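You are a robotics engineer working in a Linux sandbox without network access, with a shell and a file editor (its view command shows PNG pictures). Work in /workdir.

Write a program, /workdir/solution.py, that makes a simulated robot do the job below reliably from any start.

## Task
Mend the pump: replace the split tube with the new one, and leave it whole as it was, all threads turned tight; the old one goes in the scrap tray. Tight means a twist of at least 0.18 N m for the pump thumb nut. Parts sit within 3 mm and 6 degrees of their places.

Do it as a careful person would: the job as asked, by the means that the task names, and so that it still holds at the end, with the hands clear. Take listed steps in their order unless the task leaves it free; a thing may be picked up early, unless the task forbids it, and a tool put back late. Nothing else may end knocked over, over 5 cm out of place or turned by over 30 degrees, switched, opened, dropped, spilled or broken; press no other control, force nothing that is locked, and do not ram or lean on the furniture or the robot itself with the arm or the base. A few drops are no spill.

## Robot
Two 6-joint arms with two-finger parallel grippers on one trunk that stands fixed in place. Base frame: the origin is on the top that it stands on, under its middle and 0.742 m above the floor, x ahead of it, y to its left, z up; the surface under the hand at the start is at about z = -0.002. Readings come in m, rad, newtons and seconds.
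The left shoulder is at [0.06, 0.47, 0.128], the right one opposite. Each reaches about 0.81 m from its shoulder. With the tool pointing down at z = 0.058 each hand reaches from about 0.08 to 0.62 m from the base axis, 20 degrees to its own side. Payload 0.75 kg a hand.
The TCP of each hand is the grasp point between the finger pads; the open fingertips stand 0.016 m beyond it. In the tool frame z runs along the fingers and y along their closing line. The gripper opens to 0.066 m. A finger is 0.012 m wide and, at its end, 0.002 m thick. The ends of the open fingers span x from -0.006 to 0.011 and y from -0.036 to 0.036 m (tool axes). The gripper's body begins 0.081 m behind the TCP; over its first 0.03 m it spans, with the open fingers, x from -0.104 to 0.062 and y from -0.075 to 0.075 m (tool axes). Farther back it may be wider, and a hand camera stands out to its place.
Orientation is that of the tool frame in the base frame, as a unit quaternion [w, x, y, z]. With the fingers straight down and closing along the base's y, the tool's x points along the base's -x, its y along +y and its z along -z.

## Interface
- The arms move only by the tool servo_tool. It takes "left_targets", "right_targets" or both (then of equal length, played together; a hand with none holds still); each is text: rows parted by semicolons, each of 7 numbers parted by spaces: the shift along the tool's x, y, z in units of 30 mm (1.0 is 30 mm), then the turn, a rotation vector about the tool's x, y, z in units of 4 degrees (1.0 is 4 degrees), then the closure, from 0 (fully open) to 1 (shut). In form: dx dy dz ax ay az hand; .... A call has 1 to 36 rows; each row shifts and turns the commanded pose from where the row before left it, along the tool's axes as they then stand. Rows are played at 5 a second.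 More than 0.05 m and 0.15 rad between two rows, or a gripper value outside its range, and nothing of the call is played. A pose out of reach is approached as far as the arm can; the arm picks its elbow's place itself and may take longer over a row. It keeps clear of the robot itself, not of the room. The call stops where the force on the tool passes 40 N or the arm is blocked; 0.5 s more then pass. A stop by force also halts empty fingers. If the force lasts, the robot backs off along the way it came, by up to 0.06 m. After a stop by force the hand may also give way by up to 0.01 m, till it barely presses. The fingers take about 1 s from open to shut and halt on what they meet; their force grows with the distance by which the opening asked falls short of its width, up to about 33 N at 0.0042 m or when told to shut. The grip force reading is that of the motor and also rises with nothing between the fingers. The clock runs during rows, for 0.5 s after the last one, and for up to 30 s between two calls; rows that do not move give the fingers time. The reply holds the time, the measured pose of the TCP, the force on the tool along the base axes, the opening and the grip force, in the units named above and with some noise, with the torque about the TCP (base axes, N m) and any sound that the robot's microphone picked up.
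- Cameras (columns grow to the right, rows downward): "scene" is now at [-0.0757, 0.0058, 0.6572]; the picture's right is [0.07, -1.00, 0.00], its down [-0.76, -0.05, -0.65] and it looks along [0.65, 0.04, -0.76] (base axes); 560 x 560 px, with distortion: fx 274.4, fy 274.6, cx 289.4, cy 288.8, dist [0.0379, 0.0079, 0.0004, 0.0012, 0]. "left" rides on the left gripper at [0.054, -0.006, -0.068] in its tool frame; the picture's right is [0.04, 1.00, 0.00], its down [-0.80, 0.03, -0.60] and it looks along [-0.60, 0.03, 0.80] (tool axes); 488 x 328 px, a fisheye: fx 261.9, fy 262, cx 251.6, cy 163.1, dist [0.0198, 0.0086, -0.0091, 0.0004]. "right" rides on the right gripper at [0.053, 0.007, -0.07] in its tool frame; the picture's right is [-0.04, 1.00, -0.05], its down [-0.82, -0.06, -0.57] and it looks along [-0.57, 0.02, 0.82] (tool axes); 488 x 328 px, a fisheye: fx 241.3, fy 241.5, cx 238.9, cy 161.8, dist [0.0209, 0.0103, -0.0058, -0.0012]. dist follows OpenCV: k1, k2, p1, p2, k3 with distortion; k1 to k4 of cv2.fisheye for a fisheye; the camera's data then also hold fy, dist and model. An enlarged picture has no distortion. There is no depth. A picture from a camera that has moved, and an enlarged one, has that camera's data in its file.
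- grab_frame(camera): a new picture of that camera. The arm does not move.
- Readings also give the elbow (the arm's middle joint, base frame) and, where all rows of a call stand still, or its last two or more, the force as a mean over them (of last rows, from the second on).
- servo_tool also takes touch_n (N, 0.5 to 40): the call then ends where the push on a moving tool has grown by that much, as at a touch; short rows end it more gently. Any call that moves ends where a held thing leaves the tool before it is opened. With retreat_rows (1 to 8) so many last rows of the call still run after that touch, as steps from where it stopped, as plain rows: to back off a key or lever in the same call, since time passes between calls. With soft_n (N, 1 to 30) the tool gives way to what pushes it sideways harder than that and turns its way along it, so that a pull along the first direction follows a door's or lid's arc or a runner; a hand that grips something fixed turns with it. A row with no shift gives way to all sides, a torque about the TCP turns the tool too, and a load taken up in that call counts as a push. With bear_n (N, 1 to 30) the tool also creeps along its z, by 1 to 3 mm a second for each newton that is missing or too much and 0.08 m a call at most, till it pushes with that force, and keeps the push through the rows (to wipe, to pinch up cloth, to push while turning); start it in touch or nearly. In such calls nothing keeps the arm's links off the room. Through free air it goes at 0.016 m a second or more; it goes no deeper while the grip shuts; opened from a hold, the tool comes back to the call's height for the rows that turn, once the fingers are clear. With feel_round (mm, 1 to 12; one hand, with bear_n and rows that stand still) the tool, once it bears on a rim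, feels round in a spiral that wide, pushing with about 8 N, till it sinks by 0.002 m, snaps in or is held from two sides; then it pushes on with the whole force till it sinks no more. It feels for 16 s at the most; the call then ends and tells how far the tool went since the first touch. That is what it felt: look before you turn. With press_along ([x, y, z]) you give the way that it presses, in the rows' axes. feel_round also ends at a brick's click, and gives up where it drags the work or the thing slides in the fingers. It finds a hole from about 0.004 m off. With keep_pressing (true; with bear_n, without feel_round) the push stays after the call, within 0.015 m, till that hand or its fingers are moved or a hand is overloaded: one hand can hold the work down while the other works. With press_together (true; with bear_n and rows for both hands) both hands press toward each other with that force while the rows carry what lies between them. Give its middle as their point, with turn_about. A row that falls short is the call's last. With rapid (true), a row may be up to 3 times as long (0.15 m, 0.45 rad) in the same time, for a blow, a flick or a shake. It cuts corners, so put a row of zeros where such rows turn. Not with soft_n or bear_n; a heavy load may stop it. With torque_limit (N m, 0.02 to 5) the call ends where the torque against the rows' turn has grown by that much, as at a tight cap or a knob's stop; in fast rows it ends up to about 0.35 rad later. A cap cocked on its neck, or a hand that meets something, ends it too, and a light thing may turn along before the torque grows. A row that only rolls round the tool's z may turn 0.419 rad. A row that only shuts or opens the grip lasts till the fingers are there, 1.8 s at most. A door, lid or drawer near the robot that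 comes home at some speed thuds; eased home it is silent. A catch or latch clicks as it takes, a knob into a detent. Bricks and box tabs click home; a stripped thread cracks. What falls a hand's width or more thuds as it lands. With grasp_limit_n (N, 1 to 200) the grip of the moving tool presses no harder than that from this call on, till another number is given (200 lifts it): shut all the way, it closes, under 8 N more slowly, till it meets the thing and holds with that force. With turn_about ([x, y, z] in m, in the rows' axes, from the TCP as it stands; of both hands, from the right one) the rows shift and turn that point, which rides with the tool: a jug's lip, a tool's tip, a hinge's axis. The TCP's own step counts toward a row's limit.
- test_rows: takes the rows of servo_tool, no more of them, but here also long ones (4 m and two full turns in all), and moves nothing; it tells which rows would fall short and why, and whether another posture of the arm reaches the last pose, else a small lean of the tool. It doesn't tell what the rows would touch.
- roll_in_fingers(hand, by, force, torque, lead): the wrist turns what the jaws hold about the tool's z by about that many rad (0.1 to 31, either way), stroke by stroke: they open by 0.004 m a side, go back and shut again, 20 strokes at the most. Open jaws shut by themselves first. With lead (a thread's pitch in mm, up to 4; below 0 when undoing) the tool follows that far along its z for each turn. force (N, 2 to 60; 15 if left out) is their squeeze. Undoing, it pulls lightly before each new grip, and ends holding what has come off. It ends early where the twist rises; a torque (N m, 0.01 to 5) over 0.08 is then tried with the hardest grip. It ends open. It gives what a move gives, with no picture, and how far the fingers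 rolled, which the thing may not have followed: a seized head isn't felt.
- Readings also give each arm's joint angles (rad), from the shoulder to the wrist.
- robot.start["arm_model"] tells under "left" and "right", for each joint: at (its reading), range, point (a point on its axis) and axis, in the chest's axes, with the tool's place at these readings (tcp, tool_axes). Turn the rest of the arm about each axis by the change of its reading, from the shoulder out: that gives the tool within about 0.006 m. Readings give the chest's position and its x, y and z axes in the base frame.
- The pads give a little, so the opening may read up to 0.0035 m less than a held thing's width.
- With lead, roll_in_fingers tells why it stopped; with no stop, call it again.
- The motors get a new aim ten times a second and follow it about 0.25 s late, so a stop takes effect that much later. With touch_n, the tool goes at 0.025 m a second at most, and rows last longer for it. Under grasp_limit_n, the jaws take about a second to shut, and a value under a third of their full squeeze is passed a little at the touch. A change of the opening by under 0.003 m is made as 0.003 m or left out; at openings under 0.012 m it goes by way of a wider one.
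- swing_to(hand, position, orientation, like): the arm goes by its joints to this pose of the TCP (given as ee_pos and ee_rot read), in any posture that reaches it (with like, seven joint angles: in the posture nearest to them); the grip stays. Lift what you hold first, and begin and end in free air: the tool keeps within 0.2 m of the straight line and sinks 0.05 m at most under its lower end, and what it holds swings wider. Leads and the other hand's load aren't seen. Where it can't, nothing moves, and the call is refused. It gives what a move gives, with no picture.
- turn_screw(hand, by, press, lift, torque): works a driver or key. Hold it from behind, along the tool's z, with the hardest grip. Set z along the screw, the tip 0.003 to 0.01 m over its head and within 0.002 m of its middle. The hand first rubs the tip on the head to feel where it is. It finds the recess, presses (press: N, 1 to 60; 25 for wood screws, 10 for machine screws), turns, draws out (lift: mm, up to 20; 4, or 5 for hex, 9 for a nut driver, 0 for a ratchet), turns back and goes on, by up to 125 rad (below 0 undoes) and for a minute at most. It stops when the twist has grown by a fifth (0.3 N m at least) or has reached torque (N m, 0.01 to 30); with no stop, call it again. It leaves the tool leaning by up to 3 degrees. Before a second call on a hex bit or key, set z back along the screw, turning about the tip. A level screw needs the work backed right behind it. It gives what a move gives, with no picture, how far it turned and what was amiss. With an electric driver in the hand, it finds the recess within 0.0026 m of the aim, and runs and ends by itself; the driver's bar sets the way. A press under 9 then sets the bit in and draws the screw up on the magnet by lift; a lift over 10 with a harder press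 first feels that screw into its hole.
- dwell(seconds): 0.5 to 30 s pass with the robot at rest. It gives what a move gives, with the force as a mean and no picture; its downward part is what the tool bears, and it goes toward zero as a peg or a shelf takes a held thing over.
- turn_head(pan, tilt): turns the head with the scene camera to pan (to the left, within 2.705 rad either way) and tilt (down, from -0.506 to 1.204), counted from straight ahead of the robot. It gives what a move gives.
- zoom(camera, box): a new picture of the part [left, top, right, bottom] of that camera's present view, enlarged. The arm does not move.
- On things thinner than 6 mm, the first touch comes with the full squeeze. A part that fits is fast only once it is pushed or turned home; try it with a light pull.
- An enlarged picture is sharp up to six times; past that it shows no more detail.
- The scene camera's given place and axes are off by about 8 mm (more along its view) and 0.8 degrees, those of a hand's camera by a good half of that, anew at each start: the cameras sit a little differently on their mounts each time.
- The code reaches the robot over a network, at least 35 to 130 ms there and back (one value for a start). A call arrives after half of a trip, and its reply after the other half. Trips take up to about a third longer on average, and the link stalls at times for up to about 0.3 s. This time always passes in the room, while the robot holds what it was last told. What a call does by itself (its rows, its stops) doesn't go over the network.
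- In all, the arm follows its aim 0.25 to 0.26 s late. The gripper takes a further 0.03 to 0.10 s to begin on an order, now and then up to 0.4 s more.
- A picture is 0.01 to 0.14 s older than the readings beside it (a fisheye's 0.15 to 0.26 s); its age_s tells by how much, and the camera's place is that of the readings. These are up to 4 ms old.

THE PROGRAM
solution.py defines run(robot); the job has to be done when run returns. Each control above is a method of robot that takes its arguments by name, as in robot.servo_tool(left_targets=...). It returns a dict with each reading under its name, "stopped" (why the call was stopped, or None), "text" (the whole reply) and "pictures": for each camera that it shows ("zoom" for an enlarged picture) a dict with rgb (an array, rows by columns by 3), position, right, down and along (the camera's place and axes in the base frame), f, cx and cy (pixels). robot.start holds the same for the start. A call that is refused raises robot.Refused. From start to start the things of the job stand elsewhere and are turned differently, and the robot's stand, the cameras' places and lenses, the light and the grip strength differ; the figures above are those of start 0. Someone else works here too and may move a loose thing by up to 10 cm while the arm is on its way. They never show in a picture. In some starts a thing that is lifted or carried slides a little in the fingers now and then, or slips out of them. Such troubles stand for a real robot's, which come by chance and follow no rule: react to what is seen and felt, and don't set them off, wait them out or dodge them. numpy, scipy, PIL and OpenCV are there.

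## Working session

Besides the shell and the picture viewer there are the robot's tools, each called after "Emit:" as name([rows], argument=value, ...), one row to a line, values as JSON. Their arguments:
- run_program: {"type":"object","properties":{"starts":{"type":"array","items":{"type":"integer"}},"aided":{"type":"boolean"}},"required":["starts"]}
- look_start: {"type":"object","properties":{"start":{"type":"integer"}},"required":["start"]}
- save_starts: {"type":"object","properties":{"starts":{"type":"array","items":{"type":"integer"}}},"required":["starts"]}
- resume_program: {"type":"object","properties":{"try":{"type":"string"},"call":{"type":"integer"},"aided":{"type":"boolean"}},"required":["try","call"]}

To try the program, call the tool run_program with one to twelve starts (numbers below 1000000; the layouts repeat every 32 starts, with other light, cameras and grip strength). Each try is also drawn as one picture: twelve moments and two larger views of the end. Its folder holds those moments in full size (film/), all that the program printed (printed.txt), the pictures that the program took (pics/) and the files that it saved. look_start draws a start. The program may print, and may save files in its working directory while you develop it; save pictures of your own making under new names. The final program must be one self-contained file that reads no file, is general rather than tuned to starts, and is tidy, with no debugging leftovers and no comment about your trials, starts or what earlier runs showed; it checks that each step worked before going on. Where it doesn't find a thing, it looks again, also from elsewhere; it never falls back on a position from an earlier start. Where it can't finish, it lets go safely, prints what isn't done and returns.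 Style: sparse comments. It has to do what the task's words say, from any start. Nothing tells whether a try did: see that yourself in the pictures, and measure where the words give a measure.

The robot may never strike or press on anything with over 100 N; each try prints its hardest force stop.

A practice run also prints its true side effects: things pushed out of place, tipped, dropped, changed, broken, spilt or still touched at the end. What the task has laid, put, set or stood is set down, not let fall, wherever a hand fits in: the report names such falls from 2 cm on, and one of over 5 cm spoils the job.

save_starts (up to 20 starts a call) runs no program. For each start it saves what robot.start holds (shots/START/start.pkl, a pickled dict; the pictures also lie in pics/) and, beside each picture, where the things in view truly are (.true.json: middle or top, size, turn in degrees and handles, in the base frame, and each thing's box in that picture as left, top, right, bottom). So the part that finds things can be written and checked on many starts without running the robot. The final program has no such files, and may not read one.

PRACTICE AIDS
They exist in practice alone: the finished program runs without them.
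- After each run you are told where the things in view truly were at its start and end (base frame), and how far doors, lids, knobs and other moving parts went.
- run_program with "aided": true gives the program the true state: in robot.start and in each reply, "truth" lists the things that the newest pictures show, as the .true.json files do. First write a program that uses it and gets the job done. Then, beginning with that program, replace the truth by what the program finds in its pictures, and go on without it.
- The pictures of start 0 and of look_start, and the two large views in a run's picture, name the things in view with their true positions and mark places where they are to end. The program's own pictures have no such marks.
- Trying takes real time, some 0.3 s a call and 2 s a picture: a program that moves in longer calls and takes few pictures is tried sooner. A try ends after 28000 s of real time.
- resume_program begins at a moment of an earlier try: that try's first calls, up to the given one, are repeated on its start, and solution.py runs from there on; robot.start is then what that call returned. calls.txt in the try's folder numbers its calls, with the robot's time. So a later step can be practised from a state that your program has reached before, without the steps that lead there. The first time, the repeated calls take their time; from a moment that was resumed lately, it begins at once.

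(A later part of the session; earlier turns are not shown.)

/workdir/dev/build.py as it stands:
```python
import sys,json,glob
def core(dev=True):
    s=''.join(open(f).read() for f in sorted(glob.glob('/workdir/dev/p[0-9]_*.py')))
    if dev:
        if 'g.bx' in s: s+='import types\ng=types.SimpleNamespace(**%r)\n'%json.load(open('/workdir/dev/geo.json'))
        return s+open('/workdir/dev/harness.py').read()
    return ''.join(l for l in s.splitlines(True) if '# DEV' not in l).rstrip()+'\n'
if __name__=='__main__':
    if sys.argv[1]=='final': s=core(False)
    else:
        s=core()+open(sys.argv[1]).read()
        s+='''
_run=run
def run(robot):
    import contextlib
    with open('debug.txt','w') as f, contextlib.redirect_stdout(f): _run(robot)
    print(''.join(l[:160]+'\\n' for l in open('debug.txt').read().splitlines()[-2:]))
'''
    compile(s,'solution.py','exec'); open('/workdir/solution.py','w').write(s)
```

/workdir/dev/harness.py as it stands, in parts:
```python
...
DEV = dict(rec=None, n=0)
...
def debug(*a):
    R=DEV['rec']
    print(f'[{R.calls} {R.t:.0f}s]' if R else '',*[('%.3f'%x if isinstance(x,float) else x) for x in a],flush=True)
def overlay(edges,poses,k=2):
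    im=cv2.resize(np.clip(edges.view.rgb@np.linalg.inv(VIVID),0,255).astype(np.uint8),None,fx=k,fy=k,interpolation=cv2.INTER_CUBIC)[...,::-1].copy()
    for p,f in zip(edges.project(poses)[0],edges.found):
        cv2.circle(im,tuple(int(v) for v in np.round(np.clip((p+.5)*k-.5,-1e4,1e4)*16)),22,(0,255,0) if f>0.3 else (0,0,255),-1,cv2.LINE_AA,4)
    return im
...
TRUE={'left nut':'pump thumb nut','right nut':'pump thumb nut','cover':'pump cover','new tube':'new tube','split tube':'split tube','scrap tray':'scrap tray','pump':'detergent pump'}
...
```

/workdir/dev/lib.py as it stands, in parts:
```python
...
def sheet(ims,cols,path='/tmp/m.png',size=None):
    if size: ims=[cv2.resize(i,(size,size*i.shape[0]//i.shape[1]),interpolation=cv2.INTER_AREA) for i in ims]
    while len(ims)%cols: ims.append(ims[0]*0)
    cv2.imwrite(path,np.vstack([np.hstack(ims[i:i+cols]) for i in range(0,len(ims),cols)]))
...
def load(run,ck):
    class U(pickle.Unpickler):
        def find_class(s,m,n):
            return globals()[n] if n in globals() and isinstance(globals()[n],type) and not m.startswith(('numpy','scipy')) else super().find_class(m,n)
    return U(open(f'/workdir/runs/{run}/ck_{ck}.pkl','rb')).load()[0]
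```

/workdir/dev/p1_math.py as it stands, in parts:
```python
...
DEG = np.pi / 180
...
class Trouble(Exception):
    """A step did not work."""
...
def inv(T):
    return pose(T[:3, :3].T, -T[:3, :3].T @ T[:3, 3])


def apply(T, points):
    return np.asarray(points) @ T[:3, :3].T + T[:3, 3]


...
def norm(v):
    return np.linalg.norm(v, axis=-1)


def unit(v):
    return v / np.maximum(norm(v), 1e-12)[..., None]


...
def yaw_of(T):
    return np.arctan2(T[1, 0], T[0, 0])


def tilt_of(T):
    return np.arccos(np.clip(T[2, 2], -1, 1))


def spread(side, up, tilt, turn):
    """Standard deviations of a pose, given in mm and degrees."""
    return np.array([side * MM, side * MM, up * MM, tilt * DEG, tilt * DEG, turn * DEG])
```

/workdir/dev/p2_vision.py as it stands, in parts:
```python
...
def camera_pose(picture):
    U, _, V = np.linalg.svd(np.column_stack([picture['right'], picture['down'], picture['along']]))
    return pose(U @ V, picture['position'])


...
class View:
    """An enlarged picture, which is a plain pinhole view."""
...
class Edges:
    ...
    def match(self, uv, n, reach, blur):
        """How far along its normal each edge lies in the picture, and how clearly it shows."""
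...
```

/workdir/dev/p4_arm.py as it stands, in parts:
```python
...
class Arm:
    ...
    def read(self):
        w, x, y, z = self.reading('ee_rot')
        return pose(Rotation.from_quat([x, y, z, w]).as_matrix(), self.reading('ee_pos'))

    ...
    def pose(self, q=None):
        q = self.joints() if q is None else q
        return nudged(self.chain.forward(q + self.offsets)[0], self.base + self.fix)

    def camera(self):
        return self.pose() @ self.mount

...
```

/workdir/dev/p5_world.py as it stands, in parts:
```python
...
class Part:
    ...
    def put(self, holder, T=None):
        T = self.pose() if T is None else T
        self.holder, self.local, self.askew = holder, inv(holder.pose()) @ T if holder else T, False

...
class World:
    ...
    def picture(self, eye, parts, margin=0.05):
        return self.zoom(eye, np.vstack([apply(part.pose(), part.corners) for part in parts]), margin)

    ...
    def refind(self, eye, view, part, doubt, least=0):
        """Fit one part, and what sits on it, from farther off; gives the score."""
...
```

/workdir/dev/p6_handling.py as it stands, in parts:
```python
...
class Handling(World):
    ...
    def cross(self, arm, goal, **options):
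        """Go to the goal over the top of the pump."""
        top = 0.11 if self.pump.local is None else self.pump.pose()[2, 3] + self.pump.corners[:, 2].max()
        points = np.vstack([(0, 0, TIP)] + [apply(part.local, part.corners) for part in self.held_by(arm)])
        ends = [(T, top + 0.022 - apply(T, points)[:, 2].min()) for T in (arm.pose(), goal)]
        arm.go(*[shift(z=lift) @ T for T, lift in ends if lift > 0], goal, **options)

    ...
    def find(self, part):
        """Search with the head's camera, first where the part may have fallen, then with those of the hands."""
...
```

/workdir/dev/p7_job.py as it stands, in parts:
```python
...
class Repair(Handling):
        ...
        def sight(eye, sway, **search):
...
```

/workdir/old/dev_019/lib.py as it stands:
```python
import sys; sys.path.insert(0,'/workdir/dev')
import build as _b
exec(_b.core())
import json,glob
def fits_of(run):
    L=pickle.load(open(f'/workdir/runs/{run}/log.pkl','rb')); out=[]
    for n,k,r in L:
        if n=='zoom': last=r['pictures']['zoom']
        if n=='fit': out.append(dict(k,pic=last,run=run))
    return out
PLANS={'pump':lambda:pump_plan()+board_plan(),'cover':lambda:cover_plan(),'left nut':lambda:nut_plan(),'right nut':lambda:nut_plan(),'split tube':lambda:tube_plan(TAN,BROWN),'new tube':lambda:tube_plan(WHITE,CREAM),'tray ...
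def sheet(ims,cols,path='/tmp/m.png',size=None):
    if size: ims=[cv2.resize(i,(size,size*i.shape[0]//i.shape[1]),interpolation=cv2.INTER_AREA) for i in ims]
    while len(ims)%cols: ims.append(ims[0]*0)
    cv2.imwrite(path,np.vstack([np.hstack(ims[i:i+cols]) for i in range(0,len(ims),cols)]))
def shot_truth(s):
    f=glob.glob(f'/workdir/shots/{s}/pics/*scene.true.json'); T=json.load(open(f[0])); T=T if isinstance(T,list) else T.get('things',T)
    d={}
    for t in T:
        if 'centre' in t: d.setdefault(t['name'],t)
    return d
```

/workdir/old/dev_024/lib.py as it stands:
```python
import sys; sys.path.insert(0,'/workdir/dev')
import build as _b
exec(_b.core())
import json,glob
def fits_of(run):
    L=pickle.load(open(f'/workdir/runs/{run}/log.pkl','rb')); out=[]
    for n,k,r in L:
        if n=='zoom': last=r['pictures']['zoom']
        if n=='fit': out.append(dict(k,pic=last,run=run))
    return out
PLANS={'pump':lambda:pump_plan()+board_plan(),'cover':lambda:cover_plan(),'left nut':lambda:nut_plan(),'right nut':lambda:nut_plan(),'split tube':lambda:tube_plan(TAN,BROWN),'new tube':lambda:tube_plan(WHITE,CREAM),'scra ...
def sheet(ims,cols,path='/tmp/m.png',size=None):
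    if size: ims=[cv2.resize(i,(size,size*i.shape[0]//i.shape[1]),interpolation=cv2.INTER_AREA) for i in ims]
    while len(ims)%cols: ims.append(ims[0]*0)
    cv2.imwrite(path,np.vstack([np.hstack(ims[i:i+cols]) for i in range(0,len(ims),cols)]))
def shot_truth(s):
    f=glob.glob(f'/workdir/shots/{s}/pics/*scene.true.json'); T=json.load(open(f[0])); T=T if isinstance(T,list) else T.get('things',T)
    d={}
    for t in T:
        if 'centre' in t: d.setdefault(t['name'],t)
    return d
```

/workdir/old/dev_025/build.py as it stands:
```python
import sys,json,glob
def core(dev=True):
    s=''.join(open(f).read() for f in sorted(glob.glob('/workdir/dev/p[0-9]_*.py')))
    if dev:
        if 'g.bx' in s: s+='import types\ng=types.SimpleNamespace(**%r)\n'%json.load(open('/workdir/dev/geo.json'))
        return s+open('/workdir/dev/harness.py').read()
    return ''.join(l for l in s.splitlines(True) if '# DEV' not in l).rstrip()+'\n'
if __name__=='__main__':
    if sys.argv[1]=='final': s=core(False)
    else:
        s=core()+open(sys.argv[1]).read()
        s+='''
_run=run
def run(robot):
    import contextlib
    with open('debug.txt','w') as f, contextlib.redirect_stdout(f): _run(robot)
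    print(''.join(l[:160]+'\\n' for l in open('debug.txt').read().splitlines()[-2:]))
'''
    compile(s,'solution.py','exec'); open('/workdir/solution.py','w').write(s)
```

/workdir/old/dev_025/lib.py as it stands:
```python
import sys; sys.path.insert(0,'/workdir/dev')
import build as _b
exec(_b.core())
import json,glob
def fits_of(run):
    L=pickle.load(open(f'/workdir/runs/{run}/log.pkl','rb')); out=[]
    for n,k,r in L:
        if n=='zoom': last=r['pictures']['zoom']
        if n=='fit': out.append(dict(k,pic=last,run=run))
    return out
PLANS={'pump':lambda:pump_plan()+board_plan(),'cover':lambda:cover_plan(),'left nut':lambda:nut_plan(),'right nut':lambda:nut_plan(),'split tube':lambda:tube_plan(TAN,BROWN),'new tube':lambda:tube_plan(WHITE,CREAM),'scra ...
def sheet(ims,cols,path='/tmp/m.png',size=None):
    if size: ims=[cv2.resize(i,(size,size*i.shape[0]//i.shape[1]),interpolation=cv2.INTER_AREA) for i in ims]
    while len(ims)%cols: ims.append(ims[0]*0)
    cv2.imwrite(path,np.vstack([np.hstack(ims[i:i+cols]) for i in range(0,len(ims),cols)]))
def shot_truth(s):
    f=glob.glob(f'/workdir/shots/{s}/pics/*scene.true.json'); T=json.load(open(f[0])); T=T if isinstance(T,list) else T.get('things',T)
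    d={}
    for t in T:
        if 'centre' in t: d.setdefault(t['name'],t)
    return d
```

Emit:
run_program(starts=[96,97,99,100,104,107], aided=true)

```text
start 96: the program ran to its end; ended at 482 s after 312 calls; force stops 0; side effects: none; picture: runs/028_start96/film.png
truly, at the start (base frame, m): pump rotor middle [0.316, 0.022, 0.068], turned -77.0 degrees; new tube middle [0.317, 0.197, 0.024], turned -75.0 degrees; pump cover middle [0.312, 0.021, 0.088], turned -77.0 degrees; pump thumb nut middle [0.3, 0.071, 0.09], turned -77.0 degrees; pump thumb nut middle [0.324, -0.03, 0.091], turned 3.0 degrees; split tube middle [0.296, 0.017, 0.075], turned -77.0 degrees; scrap tray top [0.396, -0.193, 0.013], turned 95.0 degrees; detergent pump middle [0.312, 0.021, 0.053], turned -77.0 degrees; scrap tray middle [0.396, -0.193, 0.021], turned 95.0 degrees; detergent pump board middle [0.33, 0.025, 0.009], turned -77.0 degrees; detergent pump leaflet middle [0.597, 0.033, 0.13], turned -77.0 degrees
truly, at the end (base frame, m): pump rotor middle [0.316, 0.022, 0.068], turned -77.0 degrees; new tube middle [0.318, 0.197, 0.024], turned -75.0 degrees; pump cover middle [0.105, 0.142, 0.007], turned -77.0 degrees; pump thumb nut middle [0.241, 0.116, 0.016], turned -2.0 degrees; pump thumb nut middle [0.2, -0.064, 0.005], turned 118.0 degrees; split tube middle [0.327, -0.052, 0.072], turned -97.0 degrees; scrap tray top [0.396, -0.192, 0.013], turned 95.0 degrees; scrap tray middle [0.396, -0.192, 0.021], turned 95.0 degrees; detergent pump middle [0.312, 0.021, 0.053], turned -77.0 degrees; detergent pump board middle [0.33, 0.025, 0.009], turned -77.0 degrees; detergent pump leaflet middle [0.597, 0.033, 0.13], turned -77.0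 degrees
RuntimeError: NOT FOUND split tube
[312 481s] real time 640 cpu 39

start 97: the program ran to its end; ended at 1630 s after 979 calls; force stops 0; side effects: none; picture: runs/028_start97/film.png
truly, at the start (base frame, m): pump rotor middle [0.316, 0.015, 0.067], turned -96.0 degrees; new tube middle [0.41, 0.138, 0.023], turned 27.0 degrees; pump cover middle [0.311, 0.016, 0.087], turned -96.0 degrees; pump thumb nut middle [0.318, 0.067, 0.089], turned -96.0 degrees; pump thumb nut middle [0.306, -0.036, 0.09], turned -5.0 degrees; split tube middle [0.295, 0.017, 0.074], turned -96.0 degrees; scrap tray top [0.299, -0.236, 0.012], turned 79.0 degrees; detergent pump middle [0.312, 0.016, 0.052], turned -96.0 degrees; scrap tray middle [0.299, -0.236, 0.02], turned 79.0 degrees; detergent pump board middle [0.33, 0.013, 0.008], turned -96.0 degrees; detergent pump leaflet middle [0.581, -0.022, 0.129], turned -96.0 degrees
truly, at the end (base frame, m): pump rotor middle [0.316, 0.015, 0.067], turned -97.0 degrees; new tube middle [0.295, 0.017, 0.074], turned -97.0 degrees; pump cover middle [0.312, 0.015, 0.087], turned -97.0 degrees; pump thumb nut middle [0.318, 0.067, 0.089], turned -127.0 degrees; pump thumb nut middle [0.305, -0.036, 0.089], turned 107.0 degrees; split tube middle [0.303, -0.231, 0.027], turned -101.0 degrees; scrap tray top [0.299, -0.236, 0.012], turned 79.0 degrees; scrap tray middle [0.299, -0.236, 0.02], turned 79.0 degrees; detergent pump middle [0.312, 0.015, 0.052], turned -97.0 degrees; detergent pump board middle [0.33, 0.013, 0.008], turned -96.0 degrees
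[979 1630s] GAVE UP
[979 1630s] real time 2257 cpu 84

start 99: the program ran to its end; ended at 481 s after 309 calls; force stops 0; side effects: none; picture: runs/028_start99/film.png
truly, at the start (base frame, m): pump rotor middle [0.312, -0.037, 0.07], turned -83.0 degrees; new tube middle [0.311, 0.107, 0.025], turned -171.0 degrees; pump cover middle [0.307, -0.037, 0.091], turned -83.0 degrees; pump thumb nut middle [0.301, 0.016, 0.093], turned -83.0 degrees; pump thumb nut middle [0.314, -0.09, 0.093], turned -83.0 degrees; split tube middle [0.29, -0.039, 0.077], turned -83.0 degrees; scrap tray top [0.356, -0.28, 0.013], turned 4.0 degrees; detergent pump middle [0.307, -0.037, 0.055], turned -83.0 degrees; detergent pump board middle [0.326, -0.035, 0.009], turned -83.0 degrees; detergent pump leaflet middle [0.583, 0.096, 0.131], turned -85.0 degrees; scrap tray middle [0.356, -0.28, 0.022], turned 4.0 degrees
truly, at the end (base frame, m): pump rotor middle [0.311, -0.037, 0.07], turned -84.0 degrees; new tube middle [0.311, 0.107, 0.025], turned -171.0 degrees; pump cover middle [0.157, -0.116, 0.008], turned -82.0 degrees; pump thumb nut middle [0.241, 0.061, 0.017], turned 22.0 degrees; pump thumb nut middle [0.349, -0.144, 0.017], turned 69.0 degrees; split tube middle [0.29, -0.039, 0.086], turned -82.0 degrees; scrap tray top [0.356, -0.28, 0.013], turned 4.0 degrees; scrap tray middle [0.356, -0.28, 0.022], turned 4.0 degrees; detergent pump middle [0.307, -0.038, 0.055], turned -83.0 degrees; detergent pump board middle [0.326, -0.035, 0.009], turned -83.0 degrees; detergent pump leaflet middle [0.583, 0.096, 0.131], turned -85.0 degrees
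RuntimeError: NOT FOUND split tube
[309 480s] real time 632 cpu 39

start 100: the program ran to its end; ended at 691 s after 499 calls; force stops 0; side effects: none; picture: runs/028_start100/film.png
truly, at the start (base frame, m): pump rotor middle [0.285, -0.057, 0.07], turned -95.0 degrees; new tube middle [0.348, 0.08, 0.025], turned 103.0 degrees; pump cover middle [0.281, -0.057, 0.09], turned -95.0 degrees; pump thumb nut middle [0.286, -0.005, 0.092], turned -95.0 degrees; pump thumb nut middle [0.277, -0.109, 0.092], turned -95.0 degrees; split tube middle [0.264, -0.055, 0.077], turned -95.0 degrees; scrap tray top [0.255, -0.309, 0.014], turned 86.0 degrees; detergent pump middle [0.281, -0.057, 0.055], turned -95.0 degrees; scrap tray middle [0.255, -0.309, 0.022], turned 86.0 degrees; detergent pump board middle [0.3, -0.058, 0.01], turned -95.0 degrees; detergent pump leaflet middle [0.564, -0.041, 0.131], turned -95.0 degrees
truly, at the end (base frame, m): pump rotor middle [0.285, -0.058, 0.07], turned -95.0 degrees; new tube middle [0.264, -0.057, 0.077], turned -95.0 degrees; pump cover middle [0.274, -0.057, 0.107], turned -94.0 degrees; pump thumb nut middle [0.277, -0.164, 0.017], turned 41.0 degrees; pump thumb nut middle [0.219, -0.166, 0.017], turned -21.0 degrees; split tube middle [0.259, -0.302, 0.029], turned -94.0 degrees; scrap tray top [0.256, -0.309, 0.014], turned 86.0 degrees; scrap tray middle [0.256, -0.309, 0.022], turned 86.0 degrees; detergent pump middle [0.281, -0.057, 0.055], turned -95.0 degrees; detergent pump board middle [0.3, -0.058, 0.01], turned -95.0 degrees; detergent pump leaflet middle [0.564, -0.041, 0.131], turned -95.0 degrees
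[499 691s] GAVE UP
[499 691s] real time 896 cpu 65

start 104: the program ran to its end; ended at 1081 s after 741 calls; force stops 0; side effects: none; picture: runs/028_start104/film.png
truly, at the start (base frame, m): pump rotor middle [0.252, -0.014, 0.071], turned -76.0 degrees; new tube middle [0.215, 0.101, 0.024], turned 115.0 degrees; pump cover middle [0.248, -0.016, 0.092], turned -76.0 degrees; pump thumb nut middle [0.235, 0.038, 0.095], turned 78.0 degrees; pump thumb nut middle [0.261, -0.069, 0.096], turned 140.0 degrees; split tube middle [0.231, -0.02, 0.078], turned -76.0 degrees; scrap tray top [0.32, -0.274, 0.012], turned 99.0 degrees; scrap tray middle [0.32, -0.274, 0.021], turned 99.0 degrees; detergent pump middle [0.248, -0.015, 0.055], turned -76.0 degrees; detergent pump board middle [0.267, -0.011, 0.008], turned -76.0 degrees; detergent pump leaflet middle [0.54, -0.026, 0.129], turned -76.0 degrees
truly, at the end (base frame, m): pump rotor middle [0.253, -0.014, 0.071], turned -76.0 degrees; new tube middle [0.231, -0.019, 0.078], turned -77.0 degrees; pump cover middle [0.248, -0.015, 0.092], turned -77.0 degrees; pump thumb nut middle [0.236, 0.038, 0.094], turned 166.0 degrees; pump thumb nut middle [0.272, -0.063, 0.1], turned -89.0 degrees; split tube middle [0.323, -0.27, 0.028], turned -170.0 degrees; scrap tray top [0.32, -0.274, 0.012], turned 99.0 degrees; scrap tray middle [0.32, -0.274, 0.021], turned 99.0 degrees; detergent pump middle [0.248, -0.015, 0.055], turned -77.0 degrees; detergent pump board middle [0.267, -0.011, 0.008], turned -76.0 degrees; detergent pump leaflet middle [0.54, -0.026, 0.129], turned -76.0 degrees
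RuntimeError: NOT FOUND right nut
[741 1080s] real time 1459 cpu 113

start 107: the program ran to its end; ended at 438 s after 282 calls; force stops 0; side effects: none; picture: runs/028_start107/film.png
truly, at the start (base frame, m): pump rotor middle [0.253, -0.043, 0.064], turned -98.0 degrees; new tube middle [0.332, 0.179, 0.02], turned -39.0 degrees; pump cover middle [0.248, -0.042, 0.084], turned -98.0 degrees; pump thumb nut middle [0.255, 0.01, 0.086], turned -98.0 degrees; pump thumb nut middle [0.241, -0.094, 0.088], turned 152.0 degrees; split tube middle [0.232, -0.04, 0.071], turned -98.0 degrees; scrap tray top [0.207, -0.278, 0.009], turned 83.0 degrees; detergent pump middle [0.248, -0.042, 0.049], turned -98.0 degrees; scrap tray middle [0.207, -0.278, 0.017], turned 83.0 degrees; detergent pump leaflet middle [0.518, -0.144, 0.126], turned -94.0 degrees; detergent pump board middle [0.267, -0.045, 0.005], turned -98.0 degrees
truly, at the end (base frame, m): pump rotor middle [0.252, -0.044, 0.064], turned -98.0 degrees; new tube middle [0.332, 0.179, 0.02], turned -39.0 degrees; pump cover middle [0.065, -0.177, 0.003], turned -97.0 degrees; pump thumb nut middle [0.255, 0.072, 0.012], turned 37.0 degrees; pump thumb nut middle [0.214, -0.148, 0.012], turned -22.0 degrees; split tube middle [0.232, -0.04, 0.079], turned -95.0 degrees; scrap tray top [0.207, -0.278, 0.009], turned 83.0 degrees; scrap tray middle [0.207, -0.278, 0.017], turned 83.0 degrees; detergent pump middle [0.248, -0.043, 0.049], turned -98.0 degrees; detergent pump board middle [0.267, -0.045, 0.005], turned -98.0 degrees; detergent pump leaflet middle [0.518, -0.144, 0.126], turned -94.0 degrees
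RuntimeError: NOT FOUND split tube
[282 436s] real time 577 cpu 36
```

```bash
cd /workdir && cat > dr.py <<'E'
import sys,re,glob
for f in sorted(glob.glob(f'/workdir/runs/{sys.argv[1]}*/debug.txt')):
    print('==',f.split('/')[-2]); L=open(f).read().split('\n'); on=False
    for i,l in enumerate(L):
        l=re.sub(r' +',' ',l); l=re.sub(r'(\d)\.\d?(?=[ \]])',r'\1',l)
        if ' DROP ' in l:
            on=True; t=eval(L[i+1][L[i+1].index(' [',3):])
            print(re.sub(r' \d+s\]',']',l),'->',[([round(1e3*x) for x in a[0]],int(a[1]),a[2]) for a in t])
        elif on and ' FOUND ' in l: print('   ',l.split('FOUND')[1])
        elif l.startswith('Setback') and 'DROPPED' not in l: print('    !',l[9:70])
        elif 'GAVE UP' in l or 'ALL DONE' in l or 'Error' in l: print('   ',l[:80])
E
python3 dr.py 028
```

```text
== 028_start100
[231] DROP cover at [ 139 -168 -38] -> [([100, -183, 9], -94, 0)]
     cover False [ 101 -181 12] yaw -94 tilt 0
[284] DROP split tube at [245 18 -17] -> [([259, -302, 29], -94, 0)]
     split tube False [ 257 -300 33] yaw -94 tilt 0Traceback (most recent call last):
  File "/workdir/dr.py", line 7, in <module>
    on=True; t=eval(L[i+1][L[i+1].index(' [',3):])
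                           ~~~~~~~~~~~~^^^^^^^^
ValueError: substring not found
```

```bash
cd /workdir && sed -i "s/on=True; t=eval(L\[i+1\]\[L\[i+1\].index(' \[',3):\])/on=True; m=next((m for m in L[i:] if 'TRUTH' in m),'xxx []'); t=eval(m[m.index(' [',3):])/" dr.py && python3 dr.py 028
```

```text
== 028_start100
[231] DROP cover at [ 139 -168 -38] -> [([100, -183, 9], -94, 0)]
     cover False [ 101 -181 12] yaw -94 tilt 0
[284] DROP split tube at [245 18 -17] -> [([259, -302, 29], -94, 0)]
     split tube False [ 257 -300 33] yaw -94 tilt 0
[309] DROP new tube at [-140 35 47] -> [([349, 84, 25], 103, 0)]
     new tube False [349 81 29] yaw 103 tilt 0
    ! the new tube is not where it was.
     new tube False [379 161 29] yaw 113 tilt 0
[401] DROP cover at [ 1 -1 53] -> [([274, -57, 107], -94, 23)]
     cover True [350 -55 25] yaw -93 tilt 3
    ! the cover is not where it was.
     cover False [340 -37 23] yaw -4 tilt 0
    ! the cover is out of reach.
     cover False [354 -55 23] yaw -94 tilt 0
    ! the cover is not where it was.
     cover False [352 -77 23] yaw -94 tilt 0
    ! the cover is not where it was.
     cover False [352 -77 23] yaw -94 tilt 0
    ! the cover is not where it was.
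    [499 691s] GAVE UP
== 028_start104
[212] DROP cover at [ 112 -163 56 ] -> [([116, -166, 7], -73, 0)]
     cover False [ 119 -167 13 ] yaw -73 tilt 0
[264] DROP split tube at [284 9 -20] -> [([323, -270, 28], -170, 0)]
     split tube False [ 323 -267 35] yaw -170 tilt 0
[301] DROP new tube at [ 1 13 52] -> [([241, -8, 105], -133, 27)]
     new tube True [240 -7 117 ] yaw -133 tilt 27
[384] DROP cover at [ 24 -29 56] -> [([222, -46, 109], -75, 7)]
     cover True [216 -46 117] yaw -73 tilt 10
[465] DROP left nut at [-82 -9 61] -> [([219, 65, 16], -159, 0), ([249, -149, 16], -60, 0)]
     left nut False [221 64 22] yaw 97 tilt 0
[629] DROP right nut at [54 8 43] -> [([236, 38, 94], 166, 0), ([272, -63, 100], -89, 57)]
     right nut True [324 -71 26 ] yaw 93 tilt 43
    ! the left arm stopped: out of reach.
     right nut True [324 -72 28] yaw 113 tilt 71
    ! the right nut is out of reach.
     right nut True [326 -72 25] yaw 141 tilt 41
    ! the right arm stopped: out of reach.
     '+p.name)
     right nut
== 028_start107
[194] DROP cover at [ 158 -161 -61] -> [([66, -179, 3], -97, 0)]
     cover False [ 72 -178 7] yaw -97 tilt 0
[243] DROP split tube at [ 7 2 45] -> [([232, -40, 79], -95, 15)]
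     '+p.name)
     split tube
== 028_start96
[222] DROP cover at [-165 -171 -55] -> [([105, 143, 7], -77, 0)]
     cover False [113 144 12] yaw -77 tilt 0
[272] DROP split tube at [57 15 53] -> [([327, -52, 72], -97, 44)]
     '+p.name)
     split tube
== 028_start97
[229] DROP cover at [-0 -1 37] -> [([311, 16, 87], -96, 0)]
     new tube False [364 198 26] yaw 27 tilt 0
[288] DROP split tube at [154 18 58] -> [([287, -130, 38], -104, 23)]
     split tube True [ 284 -127 38] yaw -104 tilt 22
    ! the grip missed the split tube.
     split tube True [ 281 -127 38] yaw -106 tilt 22
[359] DROP new tube at [-1 2 42] -> [([297, 19, 91], -96, 3)]
    ! the new tube is not where it was.
     new tube False [339 204 26] yaw -96 tilt 0
[464] DROP cover at [ 1 -4 41] -> [([305, 15, 106], -97, 7)]
    ! the cover is not where it was.
     cover True [301 16 101] yaw -96 tilt 8
[557] DROP left nut at [-52 2 57] -> [([382, 119, 15], 26, 0), ([294, -86, 15], 102, 0)]
     left nut False [381 121 18] yaw 101 tilt 0
[710] DROP right nut at [90 -5 55] -> [([318, 67, 89], -127, 0), ([326, -104, 15], 18, 180)]
     right nut False [ 325 -101 18] yaw 123 tilt 0
    ! the right nut does not sit right.
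    ! the right nut does not sit right.
    ! the right nut does not sit right.
    ! the right nut does not sit right.
    ! the right nut does not sit right.
    [979 1630s] GAVE UP
== 028_start99
[218] DROP cover at [ 0 -1 40] -> [([307, -37, 91], -82, 0)]
[274] DROP split tube at [ 0 -0 18] -> [([290, -39, 86], -82, 12)]
     '+p.name)
     split tube
```

```bash
cd /workdir && cat > dev/fall_test.py <<'E'
exec(open('/workdir/dev/lib.py').read())
import re,os,time
from multiprocessing import Pool
def cases(pat):
    out=[]
    for f in sorted(glob.glob(f'/workdir/runs/{pat}*/debug.txt')):
        run=f.split('/')[-2]; cache=f'/tmp/fall_{run}.pkl'
        if not os.path.exists(cache):
            L=open(f).read().split('\n'); log=[x for x in pickle.load(open(f'/workdir/runs/{run}/log.pkl','rb')) if x[0]!='fit']; cs=[]
            off=int(re.match(r'\[(\d+)',[l for l in L if 'real time' in l][0]).group(1))-len(log)+1
            for i,l in enumerate(L):
                if ' DROP ' in l:
                    name=l.split('DROP ')[1].split(' at')[0]; ck=next(m for m in L[i:] if 'CHECKPOINT trouble' in m).split()[-1]; n=int(ck[7:])-off; pics=[]; tr=None
                    for nm,k,r in log[n:]:
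                        if nm=='zoom' and k['camera']=='scene': pics.append(r['pictures']['zoom'])
                        if nm=='servo_tool' and len(pics)>2: break
                        tr=[t for t in r.get('truth',[]) if t['name']==TRUE[name]] or tr
                    cs.append((run,ck,name,pics,tr))
            pickle.dump(cs,open(cache,'wb'))
        out+=pickle.load(open(cache,'rb'))
    return out
class Off(Repair):
    def clear(s,but=None): pass
    def travel(s,*a): raise Trouble('hands')
    def tiles(s,n): return World.tiles(s,n)[:1]
    def zoom(s,eye,points,margin=0.05):
        P=apply(inv(eye.camera()),points); xy=np.clip(P[:,:2]/P[:,2:],[-1.1,-.7],[1.1,.7]); lo,hi=xy.min(0)-margin,xy.max(0)+margin
        C=camera_pose(eye.lens); z=unit(np.r_[(lo+hi)/2,1]); x=unit(np.cross([0,1,0],z)); R=C[:3,:3]@np.c_[x,np.cross(z,x),z]
        c=np.array([[a,b,1] for a in(lo[0],hi[0]) for b in (lo[1],hi[1])])@C[:3,:3].T@R; f=280/np.abs(c[:,:2]/c[:,2:]).max()
        K=np.array([[f,0,279.5],[0,f,279.5],[0,0,1]]); im=np.full((560,560,3),120,np.uint8)
        for p in sorted(s.pics,key=lambda p:p['f']):
            Hm=np.array([[p['f'],0,p['cx']],[0,p['f'],p['cy']],[0,0,1]])@camera_pose(p)[:3,:3].T@R@np.linalg.inv(K)
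            src=cv2.GaussianBlur(p['rgb'],(0,0),.4*p['f']/f) if p['f']>1.3*f else p['rgb']
            cv2.warpPerspective(src,Hm,(560,560),im,cv2.INTER_LINEAR|cv2.WARP_INVERSE_MAP,cv2.BORDER_TRANSPARENT)
        return View(dict(rgb=im,f=f,cx=279.5,cy=279.5,right=R[:,0],down=R[:,1],along=R[:,2],position=C[:3,3]))
E
python3 - <<'E'
import pickle,numpy as np
L=[x for x in pickle.load(open('/workdir/runs/028_start107/log.pkl','rb')) if x[0]=='zoom' and x[1]['camera']=='scene']
for n,k,r in L[:2]+L[-2:]:
    p=r['pictures']['zoom']; print(k,p['rgb'].shape,p['f'],p['cx'],p['cy'],np.round(p['along'],3))
E
```

```text
{'camera': 'scene', 'box': [171, 165, 356, 325]} (560, 560, 3) 900.3 312.1 367.2 [ 0.418 -0.033 -0.908]
{'camera': 'scene', 'box': [234, 207, 326, 295]} (560, 560, 3) 1813.6 243.6 418.1 [ 0.418 -0.033 -0.908]
{'camera': 'scene', 'box': [193, 275, 273, 340]} (560, 560, 3) 2083.4 566.8 41.6 [ 0.418 -0.033 -0.908]
{'camera': 'scene', 'box': [202, 277, 282, 344]} (560, 560, 3) 2083.4 503.8 20.4 [ 0.418 -0.033 -0.908]
```

```bash
cd /workdir && python3 - <<'E'
s=open('dev/fall_test.py').read()
i=s.index("        C=camera_pose(eye.lens)"); j=s.index("        for p in sorted(s.pics")
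s=s[:i]+'''        C=camera_pose(eye.lens); R=C[:3,:3]; f=560/(hi-lo).max(); c=279.5-f*(lo+hi)/2
        K=np.array([[f,0,c[0]],[0,f,c[1]],[0,0,1]]); im=np.full((560,560,3),120,np.uint8)
'''+s[j:].replace("cx=279.5,cy=279.5","cx=c[0],cy=c[1]")
s+='''
_df=debug_fit
def debug_fit(w,sight,edges,poses,d):
    _df(w,sight,edges,poses,d); DEV['all'].append((sight.score,edges,poses))
def one(c):
    run,ck,name,pics,tr=c; w=load(run,ck); w.__class__=Off; w.pics=pics; DEV['all']=[]
    for a in w.arms: a.base[2]+=1
    p=[q for q in w.parts if q.name==name][0]; p.put(None); w.head.fix=np.zeros(6); t=time.process_time()
    w.refind(w.head,w.picture(w.head,[w.pump]),w.pump,spread(10,0,0,4)); DEV['all']=[]
    try:
        w.find(p); m=apply(p.pose(),p.middle); T=min(tr,key=lambda t:norm(m-t['centre'])); r=f"{p.askew} err {np.round((m-T['centre'])*1e3)} yaw {yaw_of(p.pose())/DEG:.0f}/{T['yaw']:.0f} tilt {tilt_of(p.pose())/DEG:.0f}/{T['tilt']}"
    except Trouble: r='NOT FOUND'
    A=sorted(DEV['all'],key=lambda a:-a[0]); im=overlay(*A[0][1:],k=1) if A else np.zeros((560,560,3),np.uint8)
    cv2.putText(im,f'{run} {name}',(5,25),0,.8,(255,0,255),2)
    return f"{run[9:]} {name}: {r} scores {[round(float(a[0]),2) for a in A[:4]]} cpu {time.process_time()-t:.0f}",im
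if __name__=='__main__':
    C=[c for p in sys.argv[1].split(',') for c in cases(p) if c[4]]; pick=[int(a) for a in sys.argv[2:] if a.isdigit()] or [i for i,c in enumerate(C) if 'all' in sys.argv or max(t['tilt'] for t in c[4])>0]
    if 'v' not in sys.argv:
        def debug(*a): pass
    res=Pool(2).map(one,[C[i] for i in pick],1) if len(pick)>1 else [one(C[pick[0]])]
    for i,(r,_) in zip(pick,res): print(i,r)
    sheet([im for _,im in res],min(4,len(res)),size=400 if len(res)>3 else None)
'''
open('dev/fall_test.py','w').write(s)
E
export OMP_NUM_THREADS=1; time python3 dev/fall_test.py 028
```

```text
3 100 cover: True err [ 0. -0.  7.] yaw -94/-94 tilt 24/23 scores [0.84, 0.75, 0.68, 0.06] cpu 5
6 104 new tube: True err [-1.  0. 12.] yaw -133/-133 tilt 27/27 scores [0.69, 0.38, 0.35, 0.27] cpu 7
7 104 cover: True err [0. 0. 5.] yaw -74/-75 tilt 7/7 scores [0.78, 0.43, 0.36, 0.32] cpu 5
9 104 right nut: True err [ 52.  -9. -74.] yaw 109/-89 tilt 49/57 scores [0.74, 0.71, 0.68, 0.63] cpu 9
11 107 split tube: NOT FOUND scores [0.49, 0.21, 0.2, 0.17] cpu 7
13 96 split tube: True err [  7.   2. -12.] yaw -97/-97 tilt 44/44 scores [0.77, 0.38, 0.21, 0.2] cpu 7
15 97 split tube: True err [-3.  2.  1.] yaw -104/-104 tilt 22/23 scores [0.88, 0.29] cpu 3
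16 97 new tube: True err [-5.  2.  7.] yaw -96/-96 tilt 2/3 scores [0.67, 0.36, 0.27, 0.24] cpu 6
17 97 cover: True err [-7.  1.  5.] yaw -96/-97 tilt 7/7 scores [0.86, 0.72, 0.63, 0.47] cpu 5
19 97 right nut: False err [-0.  2.  4.] yaw 153/18 tilt 0/180 scores [0.89, 0.85] cpu 1
21 99 split tube: NOT FOUND scores [0.47, 0.15, 0.14, 0.14] cpu 6
real	0m34.463s
user	1m0.337s
sys	0m1.540s
```

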